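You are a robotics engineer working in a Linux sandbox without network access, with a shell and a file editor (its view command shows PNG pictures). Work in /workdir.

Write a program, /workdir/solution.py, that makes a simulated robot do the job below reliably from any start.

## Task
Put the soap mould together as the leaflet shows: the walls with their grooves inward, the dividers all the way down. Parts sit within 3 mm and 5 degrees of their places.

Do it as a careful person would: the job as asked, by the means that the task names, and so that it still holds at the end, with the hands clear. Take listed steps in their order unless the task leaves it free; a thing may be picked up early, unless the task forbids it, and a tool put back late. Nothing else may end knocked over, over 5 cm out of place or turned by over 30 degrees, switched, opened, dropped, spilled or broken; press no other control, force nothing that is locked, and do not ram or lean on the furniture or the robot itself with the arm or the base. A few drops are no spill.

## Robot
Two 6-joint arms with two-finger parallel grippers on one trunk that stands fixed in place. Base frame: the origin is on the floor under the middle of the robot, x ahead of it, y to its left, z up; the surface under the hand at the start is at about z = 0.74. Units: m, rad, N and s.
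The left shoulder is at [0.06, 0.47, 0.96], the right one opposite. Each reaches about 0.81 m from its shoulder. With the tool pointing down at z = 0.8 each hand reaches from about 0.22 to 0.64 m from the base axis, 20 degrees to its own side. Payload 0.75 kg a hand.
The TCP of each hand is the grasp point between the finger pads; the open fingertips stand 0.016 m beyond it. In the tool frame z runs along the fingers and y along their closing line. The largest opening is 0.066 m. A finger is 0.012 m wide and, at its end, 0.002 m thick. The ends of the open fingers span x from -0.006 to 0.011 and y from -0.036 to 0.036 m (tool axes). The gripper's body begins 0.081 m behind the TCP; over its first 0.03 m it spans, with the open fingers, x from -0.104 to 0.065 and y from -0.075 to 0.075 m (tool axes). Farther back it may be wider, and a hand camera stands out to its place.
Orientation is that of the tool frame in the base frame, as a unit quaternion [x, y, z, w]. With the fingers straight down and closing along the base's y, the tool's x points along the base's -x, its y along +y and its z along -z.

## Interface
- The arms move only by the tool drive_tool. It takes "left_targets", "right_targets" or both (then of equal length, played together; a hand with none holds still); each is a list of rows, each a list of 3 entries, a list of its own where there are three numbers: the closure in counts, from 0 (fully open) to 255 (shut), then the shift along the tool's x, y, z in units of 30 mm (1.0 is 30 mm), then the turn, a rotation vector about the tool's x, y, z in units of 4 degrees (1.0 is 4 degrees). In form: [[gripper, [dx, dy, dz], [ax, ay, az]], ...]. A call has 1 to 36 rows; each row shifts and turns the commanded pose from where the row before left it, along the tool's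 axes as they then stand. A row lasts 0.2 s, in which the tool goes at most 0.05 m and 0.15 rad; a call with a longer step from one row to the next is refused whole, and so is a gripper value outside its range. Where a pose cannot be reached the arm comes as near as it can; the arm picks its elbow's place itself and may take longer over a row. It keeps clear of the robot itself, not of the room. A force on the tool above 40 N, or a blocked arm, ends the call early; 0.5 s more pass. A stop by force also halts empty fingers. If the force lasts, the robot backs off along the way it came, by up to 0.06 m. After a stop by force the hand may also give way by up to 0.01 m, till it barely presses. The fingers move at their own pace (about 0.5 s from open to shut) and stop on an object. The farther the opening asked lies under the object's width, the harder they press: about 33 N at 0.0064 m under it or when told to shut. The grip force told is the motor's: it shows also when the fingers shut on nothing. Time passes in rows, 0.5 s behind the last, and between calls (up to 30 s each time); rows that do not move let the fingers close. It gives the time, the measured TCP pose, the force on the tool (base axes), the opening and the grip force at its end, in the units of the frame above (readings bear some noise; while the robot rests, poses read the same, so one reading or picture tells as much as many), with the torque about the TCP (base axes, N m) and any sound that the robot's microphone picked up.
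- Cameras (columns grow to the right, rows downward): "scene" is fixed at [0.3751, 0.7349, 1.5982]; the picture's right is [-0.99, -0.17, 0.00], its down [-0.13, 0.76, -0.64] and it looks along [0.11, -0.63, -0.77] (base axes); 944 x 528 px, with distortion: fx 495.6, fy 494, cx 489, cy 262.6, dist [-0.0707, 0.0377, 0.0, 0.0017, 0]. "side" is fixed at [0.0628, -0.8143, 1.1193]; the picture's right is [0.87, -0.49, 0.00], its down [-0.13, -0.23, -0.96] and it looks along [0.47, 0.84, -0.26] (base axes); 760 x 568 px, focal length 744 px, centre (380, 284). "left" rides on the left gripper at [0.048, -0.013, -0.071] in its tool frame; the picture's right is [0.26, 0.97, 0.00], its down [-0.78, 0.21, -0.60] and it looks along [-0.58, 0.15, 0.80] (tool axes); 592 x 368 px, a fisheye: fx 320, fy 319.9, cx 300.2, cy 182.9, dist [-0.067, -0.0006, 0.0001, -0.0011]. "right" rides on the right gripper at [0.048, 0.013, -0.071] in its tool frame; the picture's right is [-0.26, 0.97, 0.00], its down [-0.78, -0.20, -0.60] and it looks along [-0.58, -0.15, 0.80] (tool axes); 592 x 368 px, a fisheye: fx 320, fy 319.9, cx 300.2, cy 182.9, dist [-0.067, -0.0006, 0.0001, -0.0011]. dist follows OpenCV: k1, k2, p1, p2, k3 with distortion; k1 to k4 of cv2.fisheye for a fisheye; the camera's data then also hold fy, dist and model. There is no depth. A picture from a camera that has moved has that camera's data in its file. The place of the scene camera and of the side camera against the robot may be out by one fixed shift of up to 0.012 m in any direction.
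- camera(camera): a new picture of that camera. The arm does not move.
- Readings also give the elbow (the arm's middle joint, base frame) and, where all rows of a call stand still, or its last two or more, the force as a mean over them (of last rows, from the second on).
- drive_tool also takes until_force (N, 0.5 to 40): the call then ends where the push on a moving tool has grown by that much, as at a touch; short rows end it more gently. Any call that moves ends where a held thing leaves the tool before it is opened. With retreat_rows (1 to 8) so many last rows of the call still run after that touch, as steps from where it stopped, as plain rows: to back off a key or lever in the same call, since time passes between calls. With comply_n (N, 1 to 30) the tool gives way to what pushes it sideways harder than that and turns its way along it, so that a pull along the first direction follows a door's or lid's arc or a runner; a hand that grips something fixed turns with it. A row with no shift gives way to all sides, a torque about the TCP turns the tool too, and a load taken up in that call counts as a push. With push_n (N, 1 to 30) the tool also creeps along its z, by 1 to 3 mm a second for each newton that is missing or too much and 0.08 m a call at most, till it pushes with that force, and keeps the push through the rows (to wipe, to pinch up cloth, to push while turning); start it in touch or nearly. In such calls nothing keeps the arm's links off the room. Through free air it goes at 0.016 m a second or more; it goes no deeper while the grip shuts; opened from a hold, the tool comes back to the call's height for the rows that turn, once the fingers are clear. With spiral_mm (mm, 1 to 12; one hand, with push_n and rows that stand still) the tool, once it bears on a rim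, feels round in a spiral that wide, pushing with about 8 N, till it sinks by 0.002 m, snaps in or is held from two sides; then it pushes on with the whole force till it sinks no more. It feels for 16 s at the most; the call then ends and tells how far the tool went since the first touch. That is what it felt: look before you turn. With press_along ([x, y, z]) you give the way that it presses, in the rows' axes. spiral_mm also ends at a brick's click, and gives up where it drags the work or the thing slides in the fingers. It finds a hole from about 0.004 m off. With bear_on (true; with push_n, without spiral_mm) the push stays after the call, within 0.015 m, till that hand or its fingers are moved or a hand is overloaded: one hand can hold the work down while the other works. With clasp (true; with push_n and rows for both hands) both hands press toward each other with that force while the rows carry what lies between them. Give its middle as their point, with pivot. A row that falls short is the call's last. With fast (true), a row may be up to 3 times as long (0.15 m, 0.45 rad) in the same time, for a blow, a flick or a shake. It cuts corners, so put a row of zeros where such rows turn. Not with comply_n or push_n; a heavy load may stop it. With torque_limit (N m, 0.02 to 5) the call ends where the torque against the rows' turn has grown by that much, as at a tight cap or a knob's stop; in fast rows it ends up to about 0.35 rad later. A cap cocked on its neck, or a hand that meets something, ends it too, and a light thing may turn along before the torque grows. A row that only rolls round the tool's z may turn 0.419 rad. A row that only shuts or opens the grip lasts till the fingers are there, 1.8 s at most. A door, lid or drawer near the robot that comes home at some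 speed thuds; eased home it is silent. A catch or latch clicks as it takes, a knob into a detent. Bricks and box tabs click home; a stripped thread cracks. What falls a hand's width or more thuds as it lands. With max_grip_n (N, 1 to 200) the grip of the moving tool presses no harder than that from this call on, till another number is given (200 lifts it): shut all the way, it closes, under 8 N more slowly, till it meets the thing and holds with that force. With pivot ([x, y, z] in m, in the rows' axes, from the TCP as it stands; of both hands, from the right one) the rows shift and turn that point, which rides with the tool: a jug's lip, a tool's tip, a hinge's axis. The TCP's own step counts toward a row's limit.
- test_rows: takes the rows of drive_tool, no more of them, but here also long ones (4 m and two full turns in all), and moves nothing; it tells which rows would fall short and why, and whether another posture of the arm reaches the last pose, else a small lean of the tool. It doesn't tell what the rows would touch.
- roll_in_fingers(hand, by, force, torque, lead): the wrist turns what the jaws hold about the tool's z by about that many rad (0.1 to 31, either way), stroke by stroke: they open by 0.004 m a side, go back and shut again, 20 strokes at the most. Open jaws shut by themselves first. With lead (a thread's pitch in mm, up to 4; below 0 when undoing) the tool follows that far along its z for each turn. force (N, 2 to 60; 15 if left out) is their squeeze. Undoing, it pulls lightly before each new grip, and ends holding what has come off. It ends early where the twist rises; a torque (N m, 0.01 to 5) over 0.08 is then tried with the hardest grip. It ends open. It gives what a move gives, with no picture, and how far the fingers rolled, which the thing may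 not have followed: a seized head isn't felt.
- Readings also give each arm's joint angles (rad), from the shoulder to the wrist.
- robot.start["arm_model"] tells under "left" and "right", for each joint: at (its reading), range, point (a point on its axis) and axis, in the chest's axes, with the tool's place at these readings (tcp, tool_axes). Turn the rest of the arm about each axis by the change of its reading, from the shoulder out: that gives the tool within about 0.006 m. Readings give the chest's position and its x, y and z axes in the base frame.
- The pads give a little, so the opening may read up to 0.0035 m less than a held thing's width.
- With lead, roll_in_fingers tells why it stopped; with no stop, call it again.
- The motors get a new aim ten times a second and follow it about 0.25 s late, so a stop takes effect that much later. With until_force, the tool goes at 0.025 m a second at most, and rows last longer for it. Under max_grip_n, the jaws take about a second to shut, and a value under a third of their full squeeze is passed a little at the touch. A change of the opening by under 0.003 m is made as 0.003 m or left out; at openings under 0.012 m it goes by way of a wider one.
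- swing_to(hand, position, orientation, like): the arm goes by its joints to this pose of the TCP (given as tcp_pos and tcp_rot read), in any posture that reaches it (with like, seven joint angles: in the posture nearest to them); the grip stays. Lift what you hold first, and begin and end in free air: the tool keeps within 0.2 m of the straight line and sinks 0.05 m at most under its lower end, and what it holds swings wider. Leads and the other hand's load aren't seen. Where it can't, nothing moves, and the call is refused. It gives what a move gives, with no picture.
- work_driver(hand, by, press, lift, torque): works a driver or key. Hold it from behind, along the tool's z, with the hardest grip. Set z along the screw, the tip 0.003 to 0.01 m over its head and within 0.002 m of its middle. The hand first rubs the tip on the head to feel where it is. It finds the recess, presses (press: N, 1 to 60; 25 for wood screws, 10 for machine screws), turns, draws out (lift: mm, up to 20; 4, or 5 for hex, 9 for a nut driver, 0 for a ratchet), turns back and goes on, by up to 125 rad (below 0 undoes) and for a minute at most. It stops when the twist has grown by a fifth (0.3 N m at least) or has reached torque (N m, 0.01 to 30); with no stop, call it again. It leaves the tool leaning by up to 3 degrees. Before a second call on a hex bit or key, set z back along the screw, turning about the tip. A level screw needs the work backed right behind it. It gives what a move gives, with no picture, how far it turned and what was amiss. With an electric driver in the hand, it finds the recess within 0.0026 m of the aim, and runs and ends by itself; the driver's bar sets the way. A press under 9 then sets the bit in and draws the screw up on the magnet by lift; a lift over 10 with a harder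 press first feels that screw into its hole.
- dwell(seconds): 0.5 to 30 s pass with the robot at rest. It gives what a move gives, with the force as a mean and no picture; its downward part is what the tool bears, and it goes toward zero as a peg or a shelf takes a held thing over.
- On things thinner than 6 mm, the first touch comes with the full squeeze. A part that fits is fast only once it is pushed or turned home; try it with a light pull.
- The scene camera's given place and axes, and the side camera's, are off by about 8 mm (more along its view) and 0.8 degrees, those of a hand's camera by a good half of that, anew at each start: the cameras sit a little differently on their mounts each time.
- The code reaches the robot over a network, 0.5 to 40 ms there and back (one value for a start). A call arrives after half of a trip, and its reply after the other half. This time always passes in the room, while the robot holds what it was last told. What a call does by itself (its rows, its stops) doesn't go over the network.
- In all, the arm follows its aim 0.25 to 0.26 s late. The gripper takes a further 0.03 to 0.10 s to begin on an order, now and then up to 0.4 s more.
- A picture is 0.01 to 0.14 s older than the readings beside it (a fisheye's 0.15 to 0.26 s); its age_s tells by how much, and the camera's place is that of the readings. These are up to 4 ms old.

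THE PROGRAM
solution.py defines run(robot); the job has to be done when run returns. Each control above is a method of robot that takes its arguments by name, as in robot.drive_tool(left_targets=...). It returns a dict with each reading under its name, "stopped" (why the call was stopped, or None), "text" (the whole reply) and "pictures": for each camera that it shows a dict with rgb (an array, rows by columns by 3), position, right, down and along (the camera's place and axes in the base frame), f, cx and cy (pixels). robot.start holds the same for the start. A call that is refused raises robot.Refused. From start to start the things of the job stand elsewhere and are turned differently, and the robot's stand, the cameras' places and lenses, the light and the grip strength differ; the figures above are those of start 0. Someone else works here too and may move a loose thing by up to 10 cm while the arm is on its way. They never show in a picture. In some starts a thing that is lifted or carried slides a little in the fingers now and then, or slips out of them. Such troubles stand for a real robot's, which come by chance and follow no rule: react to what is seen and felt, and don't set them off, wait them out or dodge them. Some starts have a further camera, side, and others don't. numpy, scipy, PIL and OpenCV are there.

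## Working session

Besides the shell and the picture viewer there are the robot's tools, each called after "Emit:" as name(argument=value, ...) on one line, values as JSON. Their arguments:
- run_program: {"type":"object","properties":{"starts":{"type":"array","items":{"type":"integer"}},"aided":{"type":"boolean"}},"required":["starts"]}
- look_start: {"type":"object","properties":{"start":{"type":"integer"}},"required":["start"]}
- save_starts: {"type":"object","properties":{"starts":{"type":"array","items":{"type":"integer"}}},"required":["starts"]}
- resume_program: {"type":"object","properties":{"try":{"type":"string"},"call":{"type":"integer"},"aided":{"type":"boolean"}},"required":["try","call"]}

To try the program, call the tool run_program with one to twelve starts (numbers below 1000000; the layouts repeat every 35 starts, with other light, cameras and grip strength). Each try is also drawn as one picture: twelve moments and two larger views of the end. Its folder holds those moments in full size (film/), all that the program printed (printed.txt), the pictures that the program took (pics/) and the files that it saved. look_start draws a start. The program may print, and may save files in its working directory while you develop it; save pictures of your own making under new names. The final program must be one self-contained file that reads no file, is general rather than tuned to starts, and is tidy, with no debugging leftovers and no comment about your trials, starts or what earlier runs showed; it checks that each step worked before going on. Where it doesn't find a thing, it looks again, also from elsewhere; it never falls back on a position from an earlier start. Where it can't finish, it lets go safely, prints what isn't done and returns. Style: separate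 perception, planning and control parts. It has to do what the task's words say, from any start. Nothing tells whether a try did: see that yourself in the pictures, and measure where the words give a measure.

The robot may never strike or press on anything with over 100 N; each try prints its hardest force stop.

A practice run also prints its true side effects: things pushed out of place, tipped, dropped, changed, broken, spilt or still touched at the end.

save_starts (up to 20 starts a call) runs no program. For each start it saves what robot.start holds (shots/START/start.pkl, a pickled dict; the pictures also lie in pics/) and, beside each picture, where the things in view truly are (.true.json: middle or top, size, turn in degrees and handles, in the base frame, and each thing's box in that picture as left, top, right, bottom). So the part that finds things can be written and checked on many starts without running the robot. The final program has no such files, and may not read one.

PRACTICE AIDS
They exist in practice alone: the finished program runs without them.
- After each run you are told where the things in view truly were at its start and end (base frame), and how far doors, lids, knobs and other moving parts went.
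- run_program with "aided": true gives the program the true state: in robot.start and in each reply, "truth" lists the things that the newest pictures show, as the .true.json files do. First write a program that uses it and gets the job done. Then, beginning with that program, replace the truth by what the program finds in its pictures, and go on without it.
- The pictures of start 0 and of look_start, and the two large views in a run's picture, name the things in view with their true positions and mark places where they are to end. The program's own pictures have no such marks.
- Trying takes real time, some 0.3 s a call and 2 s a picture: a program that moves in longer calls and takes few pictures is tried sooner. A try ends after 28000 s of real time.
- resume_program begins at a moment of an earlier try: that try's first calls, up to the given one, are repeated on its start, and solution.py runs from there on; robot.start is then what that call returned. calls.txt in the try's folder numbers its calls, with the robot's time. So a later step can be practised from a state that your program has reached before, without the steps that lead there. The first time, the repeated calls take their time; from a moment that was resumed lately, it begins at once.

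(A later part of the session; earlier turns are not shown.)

View /workdir/v/m.png

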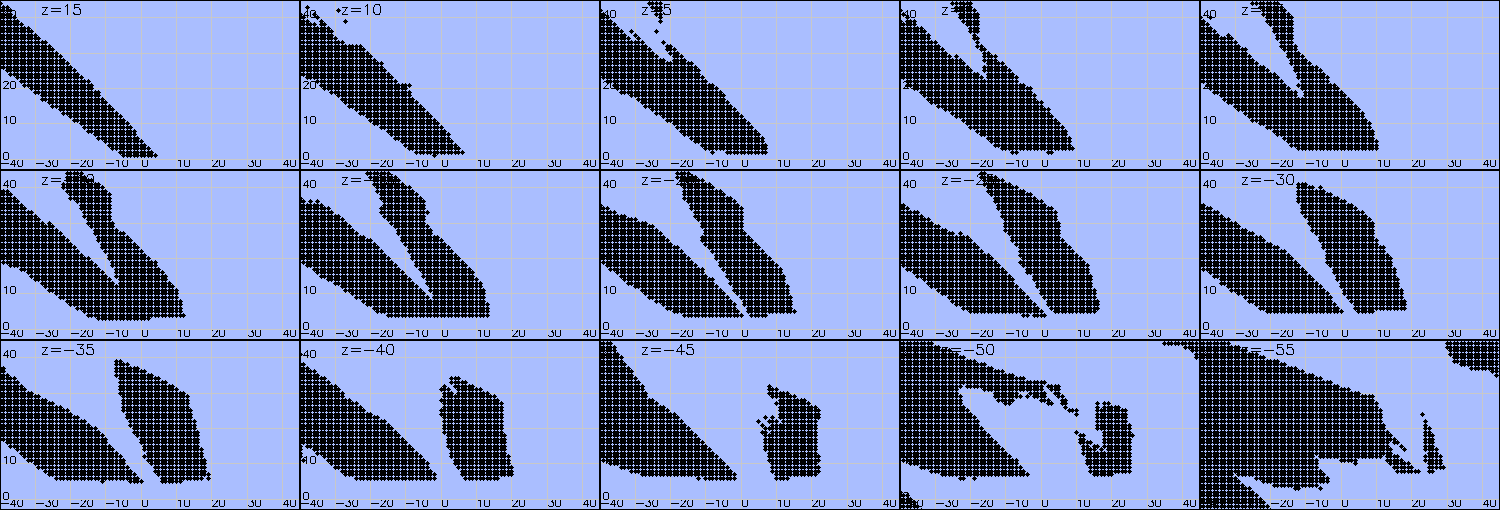

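```bash
cd /workdir; ls; ls src dev runs; wc -l src/* dev/*; cat src/00_head.py src/10_geometry.py src/30_pictures.py
```

```text
dev
pics
runs
shots
solution.py
src
start0
v
dev:
a1.py
col.py
f1.py
g1.py
g2.py
g3.py
kin0.py
lens0.py
mont.py
plot.py
pre.py
shapes_param.py
x1.py
x2.py
x3.py
xbase.py
xmove.py
z.py

runs:
003_start0
004_start0
005_start0

src:
00_head.py
10_geometry.py
30_pictures.py
32_fitting.py
    8 src/00_head.py
   74 src/10_geometry.py
  110 src/30_pictures.py
  286 src/32_fitting.py
   16 dev/a1.py
   32 dev/col.py
   24 dev/f1.py
   16 dev/g1.py
   48 dev/g2.py
   18 dev/g3.py
   28 dev/kin0.py
   55 dev/lens0.py
   17 dev/mont.py
   23 dev/plot.py
   20 dev/pre.py
   82 dev/shapes_param.py
   23 dev/x1.py
   16 dev/x2.py
   32 dev/x3.py
   27 dev/xbase.py
   15 dev/xmove.py
   10 dev/z.py
  980 total
import itertools
import math

import cv2
import numpy as np
from scipy import ndimage, optimize
from scipy.spatial.transform import Rotation

# ============================================================================
# Geometry: poses are 4 x 4 matrices, lengths in metres, angles in radians
# ============================================================================

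MM = 1e-3
DEG = math.pi / 180
UP = np.array([0.0, 0.0, 1.0])


def rotation(vector):
    return cv2.Rodrigues(np.asarray(vector, float))[0]


def rotation_vector(matrix):
    return Rotation.from_matrix(matrix).as_rotvec()


def pose(position=(0, 0, 0), turn=(0, 0, 0)):
    out = np.eye(4)
    out[:3, :3] = rotation(turn)
    out[:3, 3] = position
    return out


def flat_pose(x, y, z, yaw):
    return pose((x, y, z), (0, 0, yaw))


def inverse(a):
    out = np.eye(4)
    out[:3, :3] = a[:3, :3].T
    out[:3, 3] = -a[:3, :3].T @ a[:3, 3]
    return out


def carry(a, points):
    """Points of a's frame, in the frame that a is given in."""
    return np.asarray(points) @ a[:3, :3].T + a[:3, 3]


def shifted(a, shift):
    out = a.copy()
    out[:3, 3] += shift
    return out


def nudged(a, step):
    """The pose shifted by step[:3] and turned about its own origin by step[3:]."""
    out = shifted(a, step[:3])
    out[:3, :3] = rotation(step[3:]) @ a[:3, :3]
    return out


def difference(a, b):
    """The step that nudges b onto a."""
    return np.r_[a[:3, 3] - b[:3, 3], rotation_vector(a[:3, :3] @ b[:3, :3].T)]


def yaw_of(a):
    return math.atan2(a[1, 0], a[0, 0])


def wrap(angle, period=2 * math.pi):
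    return (angle + period / 2) % period - period / 2


def unit(v):
    return v / np.maximum(np.linalg.norm(v, axis=-1, keepdims=True), 1e-12)


def skew(v):
    return np.array([[0, -v[2], v[1]], [v[2], 0, -v[0]], [-v[1], v[0], 0]])


# ============================================================================
# Perception: pictures and their colours
# ============================================================================

class Lens:
    """Projection between a camera's frame (right, down, along) and its pixels."""

    def __init__(self, data):
        self.height, self.width = data["rgb"].shape[:2]
        self.focal = np.array([data["f"], data.get("fy", data["f"])], float)
        self.centre = np.array([data["cx"], data["cy"]], float) - 0.5
        self.fisheye = data.get("model") == "fisheye"
        self.dist = np.r_[np.asarray(data.get("dist", ()), float), np.zeros(5)][:5]

    def project(self, points):
        x, y, z = np.moveaxis(points, -1, 0)
        k = self.dist
        if self.fisheye:
            r = np.maximum(np.hypot(x, y), 1e-9)
            t = np.minimum(np.arctan2(r, z), 1.45)
            s = t * t
            scale = t * (1 + s * (k[0] + s * (k[1] + s * (k[2] + s * k[3])))) / r
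            flat = np.stack([x * scale, y * scale], -1)
        else:
            z = np.maximum(z, 1e-3)
            x, y = x / z, y / z
            s = np.minimum(x * x + y * y, 3.0)
            scale = 1 + s * (k[0] + s * (k[1] + s * k[4]))
            flat = np.stack([x * scale + 2 * k[2] * x * y + k[3] * (s + 2 * x * x),
                             y * scale + k[2] * (s + 2 * y * y) + 2 * k[3] * x * y], -1)
        return flat * self.focal + self.centre

    def slopes(self, points):
        """Pixels per metre for a move of each point along each axis: n x 2 x 3."""
        here = self.project(points)
        return np.stack([self.project(points + 1e-6 * e) - here for e in np.eye(3)], -1) * 1e6

    def rays(self, pixels):
        pixels = np.asarray(pixels, float)
        flat = (pixels - self.centre) / self.focal
        for _ in range(8):
            if self.fisheye:
                t = np.maximum(np.linalg.norm(flat, axis=-1, keepdims=True), 1e-9)
                ray = np.concatenate([flat / t * np.sin(t), np.cos(t)], -1)
            else:
                ray = unit(np.concatenate([flat, np.ones_like(flat[..., :1])], -1))
            flat = flat + (pixels - self.project(ray)) / self.focal
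        return ray

    def inside(self, pixels, margin=0):
        u, v = pixels[..., 0], pixels[..., 1]
        return (u >= margin) & (v >= margin) & (u <= self.width - 1 - margin) & (v <= self.height - 1 - margin)


def pixels_at(image, places):
    """The image read at fractional places, a 2-D array of (column, row)."""
    places = np.asarray(places, np.float32)
    return cv2.remap(image, places[..., 0], places[..., 1], cv2.INTER_LINEAR,
                     borderMode=cv2.BORDER_REPLICATE)


def soft_step(value, width):
    return 0.5 + 0.5 * np.tanh(value / width)


def log_colour(rgb):
    """Log of red over green, log of green over blue, and log of green."""
    red, green, blue = np.moveaxis(np.log(rgb + 4.0), -1, 0)
    return red - green, green - blue, green


class Picture:
    """A picture, the camera's pose as told, and what each pixel is likely to show."""

    def __init__(self, name, data, cast=None):
        self.name = name
        self.lens = Lens(data)
        self.rgb = np.asarray(data["rgb"], np.float32)[..., :3]
        self.told = pose(data["position"], rotation_vector(np.c_[data["right"], data["down"], data["along"]]))
        self.blind = np.zeros(self.rgb.shape[:2], np.uint8)
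        smooth = cv2.GaussianBlur(self.rgb, (0, 0), 0.7)
        self.cast = cast if cast is not None else self.table_colour(smooth)
        self.colours = self.classify(smooth)

    def table_colour(self, smooth):
        """The camera's colour cast, from the greenest part of the table top."""
        grid = np.stack(np.meshgrid(np.arange(0.27, 0.75, 0.01), np.arange(-0.6, 0.6, 0.01), TABLE_Z), -1)
        places = self.lens.project(carry(inverse(self.told), grid.reshape(-1, 3)))
        seen = pixels_at(smooth, places[self.lens.inside(places)][None])[0]
        a, b, _ = log_colour(seen[seen.max(1) > 45])
        green = a < np.percentile(a, 10) + 0.12
        return float(np.median(a[green])), float(np.median(b[green]))

    def classify(self, smooth):
        raw_a, raw_b, light = log_colour(smooth)
        a, b = raw_a - self.cast[0], raw_b - self.cast[1]
        clipped = soft_step(smooth.max(2) - 246, 6)
        table = soft_step(0.135 - a + 0.15 * b, 0.04) * (1 - clipped)
        wall = soft_step(a - 0.55 * b - 0.43, 0.04)
        rest = (1 - table) * (1 - wall)
        yellow = (1 - clipped) * soft_step(b + 0.5 * (a - 0.3) - 0.08, 0.05) \
            + clipped * soft_step(raw_b - 0.1 - 0.4 * self.cast[1], 0.04)
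        level = np.median(light[table > 0.9]) if (table > 0.9).sum() > 500 else np.median(light)
        bright = soft_step(light - level + 0.2, 0.15)
        yellow = yellow * soft_step(light - level + 0.75, 0.15)
        maps = {TABLE: table, WALL: wall * (1 - table), BOARD: rest * yellow,
                PLASTIC: rest * (1 - yellow) * bright, DARK: rest * (1 - yellow) * (1 - bright)}
        return np.stack([maps[k] for k in sorted(maps)], -1).astype(np.float32)
```

```bash
cd /workdir; cat src/32_fitting.py; cat dev/shapes_param.py
```

```text
# ============================================================================
# Perception: fitting the models' edges to pictures
# ============================================================================

class Body:
    """Shapes that move as one. Its pose is what a fit estimates."""

    def __init__(self, where, pieces=()):
        self.pose = where.copy()
        self.pieces = list(pieces)      # (shape, its pose in the body)


class View:
    """A picture from a camera that is mounted on a body."""

    def __init__(self, picture, body, mount=np.eye(4)):
        self.picture, self.body, self.mount = picture, body, mount

    @property
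    def camera(self):
        return self.body.pose @ self.mount

    def project(self, points):
        return self.picture.lens.project(carry(inverse(self.camera), points))


class Tie:
    """What is known beforehand: body b stands at 'relative' in body a (None: in the room).

    'spread' holds the uncertainty along and about b's own axes."""

    def __init__(self, a, b, relative, spread):
        self.a, self.b, self.relative = a, b, relative.copy()
        self.spread = np.asarray(spread, float)

    def terms(self):
        expected = self.relative if self.a is None else self.a.pose @ self.relative
        to_b = np.kron(np.eye(2), expected[:3, :3].T) / self.spread[:, None]
        slopes = [(self.b, to_b)]
        if self.a is not None:
            lever = np.eye(6)
            lever[:3, 3:] = -skew(self.b.pose[:3, 3] - self.a.pose[:3, 3])
            slopes.append((self.a, -to_b @ lever))
        return to_b @ difference(self.b.pose, expected), slopes


def placed_shapes(bodies):
    return [(shape, body.pose @ offset, body) for body in bodies for shape, offset in body.pieces]


def cast_rays(origin, directions, shapes, shrink=0.0):
    """For each ray: distance to the first shape hit, that shape's index, and the normal there."""
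    count = len(directions)
    distance, index, normal = np.full(count, np.inf), np.full(count, -1), np.tile(UP, (count, 1))
    for number, (shape, where, _) in enumerate(shapes):
        if not len(shape.boxes):
            continue
        start = (origin - where[:3, 3]) @ where[:3, :3]
        local = directions @ where[:3, :3]
        reciprocal = 1 / np.where(np.abs(local) < 1e-9, 1e-9, local)
        low, high = (shape.bounds[:, None] - start) * reciprocal
        near = np.flatnonzero(np.minimum(low, high).max(1) < np.maximum(low, high).min(1))
        if not len(near):
            continue
        low = (shape.boxes[:, 0] + shrink - start) * reciprocal[near, None]
        high = (shape.boxes[:, 1] - shrink - start) * reciprocal[near, None]
        entries = np.minimum(low, high)
        entry = entries.max(2)
        entry[(entry > np.maximum(low, high).min(2)) | (entry < 0)] = np.inf
        rows, box = np.arange(len(near)), entry.argmin(1)
        first = entry[rows, box]
        closer = first < distance[near]
        axis = entries[rows, box].argmax(1)
        hit = near[closer]
        distance[hit], index[hit] = first[closer], number
        normal[hit] = (-np.sign(local[near, axis]) * where[:3, axis]).T[closer]
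    return distance, index, normal


class Edges:
    """Points on the edges of some bodies that a view should show, and where it does show them."""

    STEP = 4.0          # pixels between points
    SIDE = 1.75         # pixels from an edge at which its two sides are judged
    CANDIDATES = 3

    def __init__(self, view, bodies, others=(), step=STEP):
        self.view = view
        shapes = placed_shapes(bodies)
        blocking = shapes + placed_shapes([b for b in others if b is not view.body])
        self.bodies = [body for _, _, body in shapes]
        self.gather(shapes, step)
        eye = view.camera[:3, 3]
        world = self.world()
        depth = np.linalg.norm(world - eye, axis=1)
        self.keep(cast_rays(eye, unit(world - eye), blocking, 0.15 * MM)[0] > depth - 0.6 * MM)
        self.judge_sides(blocking)

    FIELDS = ("local", "piece", "edge", "sample", "place", "normal", "rim")

    def keep(self, chosen):
        for name in self.FIELDS:
            setattr(self, name, getattr(self, name)[chosen])

    def __len__(self):
        return len(self.piece)

    def world(self):
        poses = np.array([body.pose for body in self.bodies])[self.piece]
        return np.einsum("nij,nj->ni", poses[:, :3, :3], self.local) + poses[:, :3, 3]

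    def gather(self, shapes, step):
        picture, camera = self.view.picture, self.view.camera
        found = []
        for number, (shape, where, body) in enumerate(shapes):
            to_camera = inverse(camera) @ where
            sight = unit(inverse(to_camera)[:3, 3] - shape.points)
            facing = np.maximum((sight * shape.normal_a).sum(1), (sight * shape.normal_b).sum(1)) > 0
            points = carry(to_camera, shape.points)
            place = picture.lens.project(points)
            along = picture.lens.project(points + 1e-4 * shape.tangents @ to_camera[:3, :3].T) - place
            length = np.linalg.norm(along, axis=1) * shape.lengths / 1e-4
            tally = np.floor(np.cumsum(np.minimum(length / step, 1.0)))
            chosen = facing & (points[:, 2] > 0.02) & picture.lens.inside(place, 4) \
                & (np.diff(tally, prepend=0) > 0) & (length * shape.edge_size > 2.5)
            chosen = np.flatnonzero(chosen)
            column, row = np.rint(place[chosen]).astype(int).T
            chosen = chosen[picture.blind[row, column] == 0]
            found.append((carry(inverse(body.pose) @ where, shape.points[chosen]), np.full(len(chosen), number),
                          shape.edge[chosen] + 10000 * number, chosen, place[chosen],
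                          unit(along[chosen] @ [[0, 1], [-1, 0]]), shape.rim[chosen]))
        for name, values in zip(self.FIELDS, zip(*found)):
            setattr(self, name, np.concatenate(values))

    def judge_sides(self, blocking):
        """Keep the points where the model has one clean step, and note the colour on either side."""
        camera, count = self.view.camera, len(self)
        offsets = np.array([-3.0, -0.6, 0.6, 3.0])
        places = self.place[:, None] + offsets[:, None] * self.normal[:, None]
        rays = self.view.picture.lens.rays(places.reshape(-1, 2)) @ camera[:3, :3].T
        _, index, facing = cast_rays(camera[:3, 3], rays, blocking)
        colour = np.array([shape.colour for shape, _, _ in blocking] + [TABLE])[index].reshape(count, 4)
        facing = facing.reshape(count, 4, 3)
        alike = (colour[:, :-1] == colour[:, 1:]) & ((facing[:, :-1] * facing[:, 1:]).sum(2) > 0.8)
        rise = np.rint(facing[:, 2, 2] - facing[:, 1, 2])
        self.sides = colour[:, 1:3]
        self.brighter = np.where(self.rim != 0, self.rim, rise * (colour[:, 1] == colour[:, 2]))
        self.clean = alike[:, 0] & alike[:, 2]
        self.FIELDS = Edges.FIELDS + ("sides", "brighter", "clean")
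        self.keep((~alike[:, 1] | (self.rim != 0)) & (colour != DARK).all(1))

    def search(self, reach):
        """Look along each point's normal for steps with the expected colours on their two sides."""
        count = len(self)
        self.offsets, self.scores = np.zeros((2, count, self.CANDIDATES))
        if not count:
            return self
        picture, margin = self.view.picture, int(round(2 * self.SIDE + 0.5))
        steps = np.arange(-2 * math.ceil(reach) - margin, 2 * math.ceil(reach) + margin + 1) / 2
        places = self.place[:, None] + steps[:, None] * self.normal[:, None]
        along = (self.normal @ [[0, -1], [1, 0]])[:, None]
        profile = sum(pixels_at(picture.rgb, places + k * along) for k in (-1.2, 0, 1.2)) / 3
        slope = ndimage.gaussian_filter1d(profile, 1.5, axis=1, order=1) * 2
        strength = np.linalg.norm(slope, axis=2)
        colours = np.concatenate([pixels_at(picture.colours[..., :3], places),
                                  pixels_at(picture.colours[..., 3:], places)], -1)
        rows = np.arange(count)
        before = np.roll(colours[rows, :, self.sides[:, 0]], margin, 1)
        after = np.roll(colours[rows, :, self.sides[:, 1]], -margin, 1)
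        score = (0.08 + before) * (0.08 + after) * strength ** 2 / (strength ** 2 + 6.0 ** 2)
        score *= (self.brighter[:, None] * slope.sum(2) >= 0) & picture.lens.inside(places, 2)
        score *= pixels_at(picture.blind, places) == 0
        left, right = np.roll(strength, 1, 1), np.roll(strength, -1, 1)
        score *= (strength > left) & (strength >= right)
        score[:, :margin] = score[:, -margin:] = 0
        best = np.argsort(-score * np.exp(-0.5 * (steps / reach) ** 2), axis=1)[:, :self.CANDIDATES]
        pick = rows[:, None], best
        fraction = 0.5 * (left - right)[pick] / np.minimum((left - 2 * strength + right)[pick], -1e-6)
        self.offsets = steps[best] + 0.5 * np.clip(fraction, -0.5, 0.5)
        self.scores = score[pick]
        return self

    def misses(self, tolerance):
        """Per point: pixels from the step that it most likely belongs to, and how sure that is."""
        moved = ((self.view.project(self.world()) - self.place) * self.normal).sum(1)
        miss = moved[:, None] - self.offsets
        odds = self.scores * np.exp(-0.5 * (miss / tolerance) ** 2)
        pick = np.arange(len(self)), odds.argmax(1)
        return miss[pick], odds[pick] / (odds.sum(1) + 0.1)

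    def slopes(self):
        """How each point's miss changes with a nudge of its own body, and of the camera's body."""
        camera, world = self.view.camera, self.world()
        by_point = np.einsum("ni,nij->nj", self.normal, self.view.picture.lens.slopes(carry(inverse(camera), world)))
        by_point = by_point @ camera[:3, :3].T
        origins = np.array([body.pose[:3, 3] for body in self.bodies])[self.piece]
        return (np.c_[by_point, np.cross(world - origins, by_point)],
                -np.c_[by_point, np.cross(world - self.view.body.pose[:3, 3], by_point)])

    def weights(self, sure, tolerance):
        """The points of one edge share part of their error, so long edges count for less per point."""
        _, group = np.unique(self.edge, return_inverse=True)
        together = np.bincount(group, sure)[group]
        own = np.where(self.clean, 0.4, 0.9) * tolerance
        return sure / (own ** 2 + together * 0.15 ** 2)

    def of(self, body):
        return np.array([b is body for b in self.bodies])[self.piece]


class Fit:
    """The poses of bodies and cameras that best explain some pictures, given the ties."""

    def __init__(self, views, bodies, ties, others=()):
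        self.views, self.bodies, self.ties, self.others = list(views), list(bodies), list(ties), list(others)
        self.free = list(dict.fromkeys(b for tie in self.ties for b in (tie.a, tie.b) if b is not None))
        self.edges, self.information = [], None

    def columns(self, body):
        start = 6 * self.free.index(body)
        return slice(start, start + 6)

    def equations(self, tolerance, assume_seen=False):
        size = 6 * len(self.free)
        information, pull = np.zeros((size, size)), np.zeros(size)
        for tie in self.ties:
            error, slopes = tie.terms()
            rows = np.zeros((6, size))
            for body, slope in slopes:
                rows[:, self.columns(body)] = slope
            information += rows.T @ rows
            pull += rows.T @ error
        for edges in self.edges:
            if not len(edges):
                continue
            miss, sure = (np.zeros(len(edges)), np.ones(len(edges))) if assume_seen else edges.misses(tolerance)
            by_body, by_camera = edges.slopes()
            rows = np.zeros((len(edges), size))
            for body in self.bodies:
                if body in self.free:
                    mine = edges.of(body)
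                    rows[mine, self.columns(body)] = by_body[mine]
            if edges.view.body in self.free:
                rows[:, self.columns(edges.view.body)] += by_camera
            weighted = rows.T * edges.weights(sure, tolerance)
            information += weighted @ rows
            pull += weighted @ miss
        return information, pull

    def solve(self, reaches=(12, 6, 3)):
        """Search within each of these distances (pixels) in turn, and settle on what was found."""
        for reach in reaches:
            step = Edges.STEP * (1.5 if reach > 6 else 1)
            self.edges = [Edges(view, self.bodies, self.others, step).search(reach) for view in self.views]
            for tolerance in np.geomspace(reach * 0.6, max(0.8, reach * 0.15), 5):
                self.information, pull = self.equations(tolerance)
                change = -np.linalg.solve(self.information, pull)
                for body in self.free:
                    body.pose = nudged(body.pose, change[self.columns(body)])
        return self

    def support(self, body=None, view=None):
        """How many edge points of a body were found where they belong, and how many should show."""
        found = total = 0
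        for edges in self.edges:
            if len(edges) and view in (None, edges.view):
                mine = edges.of(body) if body is not None else np.ones(len(edges), bool)
                miss, sure = edges.misses(1.0)
                found += int(((sure > 0.4) & (np.abs(miss) < 1.2) & mine).sum())
                total += int(mine.sum())
        return found, total

    def spread(self, body, reference, points):
        """The uncertainty of points of a body against another body, along the latter's axes: n x 3."""
        covariance = np.linalg.inv(self.information)
        out = []
        for point in carry(body.pose, points):
            rows = np.zeros((3, len(covariance)))
            for which, sign in ((body, 1), (reference, -1)):
                if which in self.free:
                    rows[:, self.columns(which)] = sign * np.c_[np.eye(3), -skew(point - which.pose[:3, 3])]
            rows = reference.pose[:3, :3].T @ rows
            out.append(np.sqrt(np.diag(rows @ covariance @ rows.T)))
        return np.array(out)


TABLE, WALL, BOARD, PLASTIC, DARK = range(5); RACK=BOARD; TABLE_Z=0.74
DIM=dict(t=.026,px=.095,py=.088,pr=.004,ph=.024,ptip=.002,pc=.004,
 xe=.125,we=.0162,de=.006,s=.06,wn=.0052,dn=.005,hx=.095,hy=.0,hr=.0046,c=.0015,
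 ewn=.0052,edn=.005,ls=.06,lw=.0052,ld=.023,tb=.04,tt=.03,sw=.0052,sd=.023,
 rail=.012,rw=.0056,LL=.292,LT=.022,LH=.045,EL=.165,ET=.015,EH=.045,BL=.31,BW=.216,DL=.244,DT=.004,SL=.165,SH=.062,DH=.045)
class Shape:
    SPACING=2*MM
    def __init__(s,colour):
        s.colour=colour; s.boxes=[]; s.samples=[]
    def box(s,lo,hi): s.boxes.append((lo,hi))
    def line(s,a,b,na,nb,n=None):
        a,b=np.array(a,float),np.array(b,float); L=np.linalg.norm(b-a)
        n=n or max(1,int(round(L/s.SPACING+0.017)))
        n=s.counts.pop(0) if s.counts else n; s.used.append(n)
        for f in (np.arange(n)+.5)/n: s.samples.append((a+f*(b-a),(b-a)/L,na,nb))
        s.lengths+= [L/n]*n; s.ids+=[len(s.used)]*n
    counts=None
    def start(s,counts): s.counts=list(counts) if counts else None; s.used=[]; s.lengths=[]; s.ids=[]; return s
    def prism(s,outline,lo,hi,axes=(0,1,2),top=None,side_hi=None):
        def p3(u,v,w):
            o=np.zeros(3); o[list(axes)]=u,v,w; return o
        outline=np.array(outline,float); top=outline if top is None else np.array(top,float)
        n=len(outline); d=unit(np.roll(outline,-1,0)-outline); out=[p3(e[1],-e[0],0) for e in d]
        for i in range(n):
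            j=(i+1)%n
            s.line(p3(*outline[i],lo),p3(*outline[j],lo),p3(0,0,-1),out[i])
            s.line(p3(*top[i],hi),p3(*top[j],hi),p3(0,0,1),out[i])
            s.line(p3(*outline[j],lo),p3(*outline[j],hi if side_hi is None else side_hi),out[i],out[j])
    def ring(s,x,y,z,r,sign,n=12):
        for a in np.arange(n)*2*math.pi/n:
            e=np.array([math.cos(a),math.sin(a),0]); s.samples.append((np.array([x,y,z])+r*e,np.cross(UP,e),UP,sign*e)); s.lengths.append(2*math.pi*r/n); s.ids.append(len(s.used)+1000+len(s.ids))
    def done(s):
        s.boxes=np.array(s.boxes,float); s.points,s.tangents,s.normal_a,s.normal_b=np.array(s.samples,float).transpose(1,0,2)
        s.lengths=np.array(s.lengths); s.edge=np.array(s.ids); s.rim=1*(s.edge>=1000); s.edge_size=np.where(s.edge>=1000,8,np.bincount(s.edge)[s.edge])
        s.bounds=np.array([s.boxes[:,0].min(0),s.boxes[:,1].max(0)]); return s
def grooved(L,T,H,grooves,c,counts):
    s=Shape(WALL).start(counts)
    def outline(c):
        o=[(-L/2,-T/2)]
        for x,w,d in grooves: o+=[(x-w/2-c,-T/2),(x-w/2-c,-T/2+d),(x+w/2+c,-T/2+d),(x+w/2+c,-T/2)]
        return o+[(L/2,-T/2),(L/2,T/2),(-L/2,T/2)]
    s.prism(outline(0),0,H,top=outline(c),side_hi=H-c)
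    x0=-L/2
    for x,w,d in grooves:
        s.box((x0,-T/2,0),(x-w/2,T/2,H)); s.box((x-w/2-MM,-T/2+d,0),(x+w/2+MM,T/2,H)); x0=x+w/2
    s.box((x0,-T/2,0),(L/2,T/2,H))
    return s
def shapes(D,C={}):
    g=type('g',(),D); S={}
    n=(g.wn,g.dn)
    s=grooved(g.LL,g.LT,g.LH,[(-g.xe,g.we,g.de),(-g.s,*n),(0,*n),(g.s,*n),(g.xe,g.we,g.de)],g.c,C.get('side'))
    for x in (-g.hx,g.hx): s.ring(x,g.hy,g.LH,g.hr,-1)
    S['side']=s.done()
    S['end']=grooved(g.EL,g.ET,g.EH,[(0,g.ewn,g.edn)],g.c,C.get('end')).done()
    s=Shape(BOARD).start(C.get('base')); a,b=g.BL/2,g.BW/2
    s.prism([(-a,-b),(a,-b),(a,b),(-a,b)],0,g.t); s.box((-a,-b,0),(a,b,g.t))
    for x in (-g.px,g.px):
        for y in (-g.py,g.py):
            s.box((x-g.pr,y-g.pr,g.t),(x+g.pr,y+g.pr,g.t+g.ph))
    S['base']=s.done()
    s=Shape(PLASTIC).start(C.get('long')); a=g.DL/2; h=g.DH; t=g.DT/2; o=[(-a,0),(a,0),(a,h)]; w=g.lw/2; x0=a
    for x in (g.ls,0,-g.ls):
        o+=[(x+w+g.c,h),(x+w,h-g.c),(x+w,h-g.ld),(x-w,h-g.ld),(x-w,h-g.c),(x-w-g.c,h)]; s.box((x+w,-t,0),(x0,t,h)); x0=x-w
    s.box((-a,-t,0),(x0,t,h)); s.box((-a,-t,0),(a,t,h-g.ld))
    s.prism(o+[(-a,h)],-t,t,(0,2,1)); S['long']=s.done()
    s=Shape(PLASTIC).start(C.get('short')); a=g.SL/2; w=g.sw/2; H=g.SH
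    s.prism([(-a,0),(-w,0),(-w,g.sd),(w,g.sd),(w,0),(a,0),(a,h),(g.tb,h),(g.tt,H),(-g.tt,H),(-g.tb,h),(-a,h)],-t,t,(0,2,1))
    s.box((-a,-t,0),(-w,t,h)); s.box((w,-t,0),(a,t,h)); s.box((-a,-t,g.sd),(a,t,h)); s.box((-g.tt,-t,g.sd),(g.tt,t,H)); m=(g.tt+g.tb)/2; s.box((-m,-t,g.sd),(m,t,(h+H)/2))
    S['short']=s.done()
    s=Shape(RACK).start(C.get('rack')); a,b=.087,.052; s.box((-a,-b,0),(a,b,.006))
    cuts=[-a]+[x+k*g.rw/2 for x in (-.069,-.023,.023,.069) for k in (-1,1)]+[a]
    for y0,y1 in ((-b,-b+g.rail),(b-g.rail,b)):
        for x0,x1 in zip(cuts[::2],cuts[1::2]):
            s.box((x0,y0,0),(x1,y1,.028))
            s.line((x0,y0,.028),(x1,y0,.028),UP,(0,-1,0)); s.line((x0,y1,.028),(x1,y1,.028),UP,(0,1,0))
        for k in (-1,1):
            s.line((k*a,y0,.028),(k*a,y1,.028),UP,(k,0,0))
    for k in (-1,1):
        s.line((-a,k*b,0),(a,k*b,0),-UP,(0,k,0)); s.line((k*a,-b,0),(k*a,b,0),-UP,(k,0,0)); s.line((k*a,-b+g.rail,.006),(k*a,b-g.rail,.006),UP,(k,0,0))
        for j in (-1,1): s.line((k*a,j*b,0),(k*a,j*b,.028),(k,0,0),(0,j,0))
    S['rack']=s.done()
    return S
```

```bash
cd /workdir; cat dev/xbase.py dev/kin0.py dev/xmove.py dev/pre.py dev/lens0.py dev/mont.py; cat dev/x3.py
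```

```text
import numpy as np, pickle, cv2, time, os
from scipy.spatial.transform import Rotation as Rot
np.set_printoptions(precision=4, suppress=True, linewidth=200)
class Rec:
    def __init__(s, robot):
        s.r=robot; s.log=[('start',{},robot.start)]; s.last=robot.start; s.Refused=robot.Refused; s.start=robot.start
    def __getattr__(s,n):
        def f(**k):
            o=getattr(s.r,n)(**k); s.log.append((n,k,o))
            if isinstance(o,dict) and 'left_tcp_pos' in o: s.last=o
            return o
        return f
    def save(s): pickle.dump(s.log,open('log.pkl','wb'))
def pose(o,h):
    T=np.eye(4); T[:3,:3]=Rot.from_quat(o[h+'_tcp_rot']).as_matrix(); T[:3,3]=o[h+'_tcp_pos']; return T
DOWN=np.diag([-1.,1,-1])
def mk(p,yaw=0,tilt=0,roll=0):
    T=np.eye(4); T[:3,:3]=Rot.from_euler('z',yaw,degrees=True).as_matrix()@Rot.from_euler('y',-tilt,degrees=True).as_matrix()@Rot.from_euler('x',roll,degrees=True).as_matrix()@DOWN; T[:3,3]=p; return T
def rows(A,B,g,step=0.03,ang=0.12,n=None):
    d=B[:3,3]-A[:3,3]; rv=Rot.from_matrix(A[:3,:3].T@B[:3,:3]).as_rotvec()
    n=n or max(1,int(np.ceil(max(np.linalg.norm(d)/step,np.linalg.norm(rv)/ang))))
    out=[]; R=A[:3,:3]
    for i in range(n):
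        out.append([g,(R.T@d/n/0.03).tolist(),(np.degrees(rv)/n/4).tolist()]); R=R@Rot.from_rotvec(rv/n).as_matrix()
    return out
def err(A,B):
    return np.r_[(A[:3,3]-B[:3,3])*1000, np.degrees(Rot.from_matrix(A[:3,:3]@B[:3,:3].T).as_rotvec())]
class Kin:
    def __init__(s, o, h):
        m=o['arm_model'][h]; idx=[0,1,3,4,5,6]
        s.at=np.array(m['at'])[idx]; s.rng=np.array(m['range'])[idx]
        C=np.eye(4); C[:3,:3]=np.array(o['chest axes']).T; C[:3,3]=[0,0,0.96]
        s.P=np.array(m['point'])[idx]+C[:3,3]; A=np.array(m['axis'])[idx]; s.A=A/np.linalg.norm(A,axis=1)[:,None]
        s.M=np.eye(4); s.M[:3,:3]=Rot.from_matrix(np.array(m['tool_axes']).T).as_matrix(); s.M[:3,3]=np.array(m['tcp'])+C[:3,3]
    def fk(s,q,jac=False):
        T=np.eye(4); ax=[];pt=[]
        for i in range(6):
            ax.append(T[:3,:3]@s.A[i]); pt.append(T[:3,:3]@s.P[i]+T[:3,3])
            E=np.eye(4); E[:3,:3]=cv2.Rodrigues(s.A[i]*(q[i]-s.at[i]))[0]; E[:3,3]=s.P[i]-E[:3,:3]@s.P[i]; T=T@E
        T=T@s.M
        if not jac: return T
        ax=np.array(ax); return T,np.vstack([np.cross(ax,T[:3,3]-np.array(pt)).T,ax.T])
    def ik(s,G,q):
        q=np.array(q,float)
        for i in range(60):
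            T,J=s.fk(q,True); e=np.r_[G[:3,3]-T[:3,3],cv2.Rodrigues(G[:3,:3]@T[:3,:3].T)[0].ravel()]
            if np.abs(e).max()<1e-6: return q
            d=np.linalg.solve(J.T@J+1e-6*np.eye(6),J.T@e); q+=d/max(1,np.abs(d).max()/0.3)
        return None
def qof(o,h): return np.array(o[h+'_joint angles'])[[0,1,3,4,5,6]]
def apply_rows(T,rs):
    T=T.copy()
    for g,d,a in rs:
        T[:3,3]+=T[:3,:3]@np.array(d)*0.03; T[:3,:3]=T[:3,:3]@Rot.from_rotvec(np.radians(np.array(a)*4.)).as_matrix()
    return T
class Arm:
    def __init__(s,r,h):
        s.r=r; s.h=h; s.K=Kin(r.start,h); s.cmd=pose(r.start,h); s.g=0
    def run(s,rs,**k):
        for i in range(0,len(rs),36):
            o=s.r.drive_tool(**{s.h+'_targets':rs[i:i+36]},**k); s.cmd=apply_rows(s.cmd,rs[i:i+36])
            if o['stopped']: print('STOP',o['stopped'])
        return o
    def go(s,T,step=0.03,**k):
        return s.run(rows(s.cmd,T,s.g,step)+[[s.g,[0,0,0],[0,0,0]]],**k)
    def grip(s,g,**k):
        s.g=g; return s.run([[g,[0,0,0],[0,0,0]]]*3,**k)
    def pose(s): return pose(s.r.last,s.h)
    def q(s): return qof(s.r.last,s.h)
    def look(s,cam=None): return s.r.camera(camera=cam or s.h)
import sys,pickle,json,glob,time; sys.path.insert(0,'dev')
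for f in ('src/00_head.py','src/10_geometry.py','dev/shapes_param.py','dev/lens0.py','src/30_pictures.py','src/32_fitting.py'): exec(open(f).read())
from mont import pics,mont
np.set_printoptions(precision=3,suppress=True,linewidth=200)
def truth(s):
    th={}
    for f in sorted(glob.glob(f'shots/{s}/pics/*.true.json')):
        for t in json.load(open(f))['things']: th[(t['name'],tuple(t['centre']))]=t
    return list(th.values())
KIND={'soap mould base':'base','long side wall':'side','short end wall':'end','long divider':'long','short divider':'short','divider rack':'rack'}
def tpose(t): return flat_pose(t['centre'][0],t['centre'][1],t['foot_top_z'][0],t['yaw']*DEG)

def draw(view,edges=None,scale=1.5,bodies=None):
    im=cv2.resize(view.picture.rgb.astype(np.uint8),None,fx=scale,fy=scale,interpolation=cv2.INTER_CUBIC)
    b=cv2.resize(view.picture.blind,None,fx=scale,fy=scale)>0; im[b]=im[b]//2+np.array([0,0,70],np.uint8)
    if edges is not None and len(edges):
        miss,sure=edges.misses(1.0); uv=view.project(edges.world())
        for p,m,s in zip(uv,miss,sure):
            cv2.circle(im,tuple(np.rint(((p+.5)*scale-.5)*16).astype(int)),16,(0,0,255) if s>.4 and abs(m)<1.2 else (255,0,255),-1,cv2.LINE_AA,4)
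    return im
class Lens:
    """Projection between a camera's frame (right, down, along) and its pixels."""

    def __init__(self, data):
        self.height, self.width = data["rgb"].shape[:2]
        self.focal = np.array([data["f"], data.get("fy", data["f"])], float)
        self.centre = np.array([data["cx"], data["cy"]], float) - 0.5
        self.fisheye = data.get("model") == "fisheye"
        self.dist = np.r_[np.asarray(data.get("dist", ()), float), np.zeros(5)][:5]

    def project(self, points):
        x, y, z = np.moveaxis(points, -1, 0)
        k = self.dist
        if self.fisheye:
            r = np.maximum(np.hypot(x, y), 1e-9)
            t = np.minimum(np.arctan2(r, z), 1.45)
            s = t * t
            scale = t * (1 + s * (k[0] + s * (k[1] + s * (k[2] + s * k[3])))) / r
            flat = np.stack([x * scale, y * scale], -1)
        else:
            z = np.maximum(z, 1e-3)
            x, y = x / z, y / z
            s = np.minimum(x * x + y * y, 3.0)
            scale = 1 + s * (k[0] + s * (k[1] + s * k[4]))
            flat = np.stack([x * scale + 2 * k[2] * x * y + k[3] * (s + 2 * x * x),
                             y * scale + k[2] * (s + 2 * y * y) + 2 * k[3] * x * y], -1)
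        return flat * self.focal + self.centre

    def slopes(self, points):
        """Pixels per metre for a move of each point along each axis: n x 2 x 3."""
        here = self.project(points)
        return np.stack([self.project(points + 1e-6 * e) - here for e in np.eye(3)], -1) * 1e6

    def rays(self, pixels):
        pixels = np.asarray(pixels, float)
        flat = (pixels - self.centre) / self.focal
        for _ in range(8):
            if self.fisheye:
                t = np.maximum(np.linalg.norm(flat, axis=-1, keepdims=True), 1e-9)
                ray = np.concatenate([flat / t * np.sin(t), np.cos(t)], -1)
            else:
                ray = unit(np.concatenate([flat, np.ones_like(flat[..., :1])], -1))
            flat = flat + (pixels - self.project(ray)) / self.focal
        return ray

    def inside(self, pixels, margin=0):
        u, v = pixels[..., 0], pixels[..., 1]
        return (u >= margin) & (v >= margin) & (u <= self.width - 1 - margin) & (v <= self.height - 1 - margin)
def cam_pose(p):
    C=np.eye(4); C[:3,:3]=Rotation.from_matrix(np.c_[p['right'],p['down'],p['along']]).as_matrix(); C[:3,3]=p['position']; return C
def tcp_pose(o,h):
    T=np.eye(4); T[:3,:3]=Rotation.from_quat(o[h+'_tcp_rot']).as_matrix(); T[:3,3]=o[h+'_tcp_pos']; return T
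def sample(im,uv):
    uv=np.asarray(uv,np.float32)
    return cv2.remap(im,uv[...,0],uv[...,1],cv2.INTER_LINEAR,borderMode=cv2.BORDER_REPLICATE)
import sys,pickle,cv2,numpy as np
def pics(run):
    log=pickle.load(open(f'{run}/log.pkl','rb')); out=[]; last=log[0][2]
    for i,(n,k,o) in enumerate(log):
        if isinstance(o,dict) and 'left_tcp_pos' in o: last=o
        if n=='camera': out.append((k['camera'],o['pictures'][k['camera']],last,o.get('truth'),i))
    return out
def mont(ims,cols,fn,scale=1,labels=None):
    h,w=368,592; T=[]
    for i,im in enumerate(ims):
        im=np.ascontiguousarray(cv2.resize(im,(int(w*scale),int(h*scale)),interpolation=cv2.INTER_AREA if scale<=1 else cv2.INTER_CUBIC)[:,:,::-1])
        cv2.putText(im,str(labels[i] if labels else i),(5,22),0,0.7,(0,255,255),2); T.append(im)
    while len(T)%cols: T.append(np.zeros_like(T[0]))
    cv2.imwrite(fn,np.vstack([np.hstack(T[i:i+cols]) for i in range(0,len(T),cols)]))
if __name__=='__main__':
    P=pics(sys.argv[1]); idx=eval(sys.argv[2]) if len(sys.argv)>2 else range(len(P)); idx=[i for i in idx if i<len(P)]
    mont([P[i][1]['rgb'] for i in idx],int(sys.argv[3]) if len(sys.argv)>3 else 3,'v/m.png',float(sys.argv[4]) if len(sys.argv)>4 else 1,idx); print(len(P))
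def show(r,tag):
    o=r.last; b=[t for t in o['truth'] if 'base' in t['name']]
    print(tag,[(t['centre'],t['yaw']) for t in b],o['left_tcp_pos'],o['left_wrist_force'],o['left_width'],o['left_grip_force'],'|',o['right_tcp_pos'],o['right_wrist_force'],o['right_width'],o['right_grip_force'],o['stopped'])
def run(robot):
    r=Rec(robot)
    try:
        L=Arm(r,'left'); R=Arm(r,'right')
        R.go(mk([0.3,-0.45,1.0]))
        for g in (0,50,100,150,200,230,255):
            L.grip(g); R.grip(g); L.look(); R.look(); print(g,r.last['left_width'],r.last['right_width'])
        L.grip(0); R.grip(0)
        L.go(mk([0.509,0.175,0.87],6)); L.go(mk([0.509,0.175,0.772],6)); L.look(); L.grip(255); L.look(); show(r,'grasp')
        L.go(mk([0.509,0.175,0.86],6)); L.look(); show(r,'lift')
        L.go(mk([0.47,0.085,0.86],15)); L.go(mk([0.47,0.085,0.835],15)); L.look(); L.look('scene'); L.look('side')
        R.go(mk([0.42,-0.12,0.86],90)); R.look()
        R.go(mk([0.42,-0.14,0.86],100,15)); R.look()
        R.go(mk([0.3,-0.06,0.86],40,0)); R.look()
        R.go(mk([0.35,-0.3,0.95],27))
        L.go(mk([0.47,0.085,0.88],15)); L.go(mk([0.509,0.175,0.88],6)); L.go(mk([0.509,0.175,0.77],6)); L.grip(0); L.go(mk([0.509,0.175,0.92],6))
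        # divider
        R.grip(130); R.go(mk([0.503,-0.288,0.88],27)); R.look(); R.go(mk([0.503,-0.288,0.805],27)); R.look(); R.grip(255); R.look(); show(r,'div')
        R.go(mk([0.503,-0.288,0.89],27)); R.look(); R.go(mk([0.45,-0.1,0.89],27)); R.go(mk([0.45,-0.1,0.87],105)); R.look(); L.go(mk([0.45,0.13,0.87],-80)); L.look()
        L.go(mk([0.4,0.3,0.95],0))
        R.go(mk([0.503,-0.288,0.89],27)); R.go(mk([0.503,-0.288,0.81],27),step=0.01); R.grip(130);  R.go(mk([0.503,-0.288,0.92],27))
        # drag the base by pressing on it
        R.grip(0); R.go(mk([0.44,-0.06,0.9],0)); R.go(mk([0.44,-0.06,0.80],0)); R.look('side'); show(r,'above')
        for z in (0.79,0.78,0.77,0.76,0.75):
            R.go(mk([0.44,-0.06,z],0),step=0.005); R.look('side'); show(r,'press')
        for x in (0.43,0.42,0.40,0.38,0.36):
            R.go(mk([x,-0.06,0.75],0),step=0.005); R.look('side'); show(r,'drag')
        R.go(mk([0.36,-0.06,0.9],0))
    finally: r.save()
```

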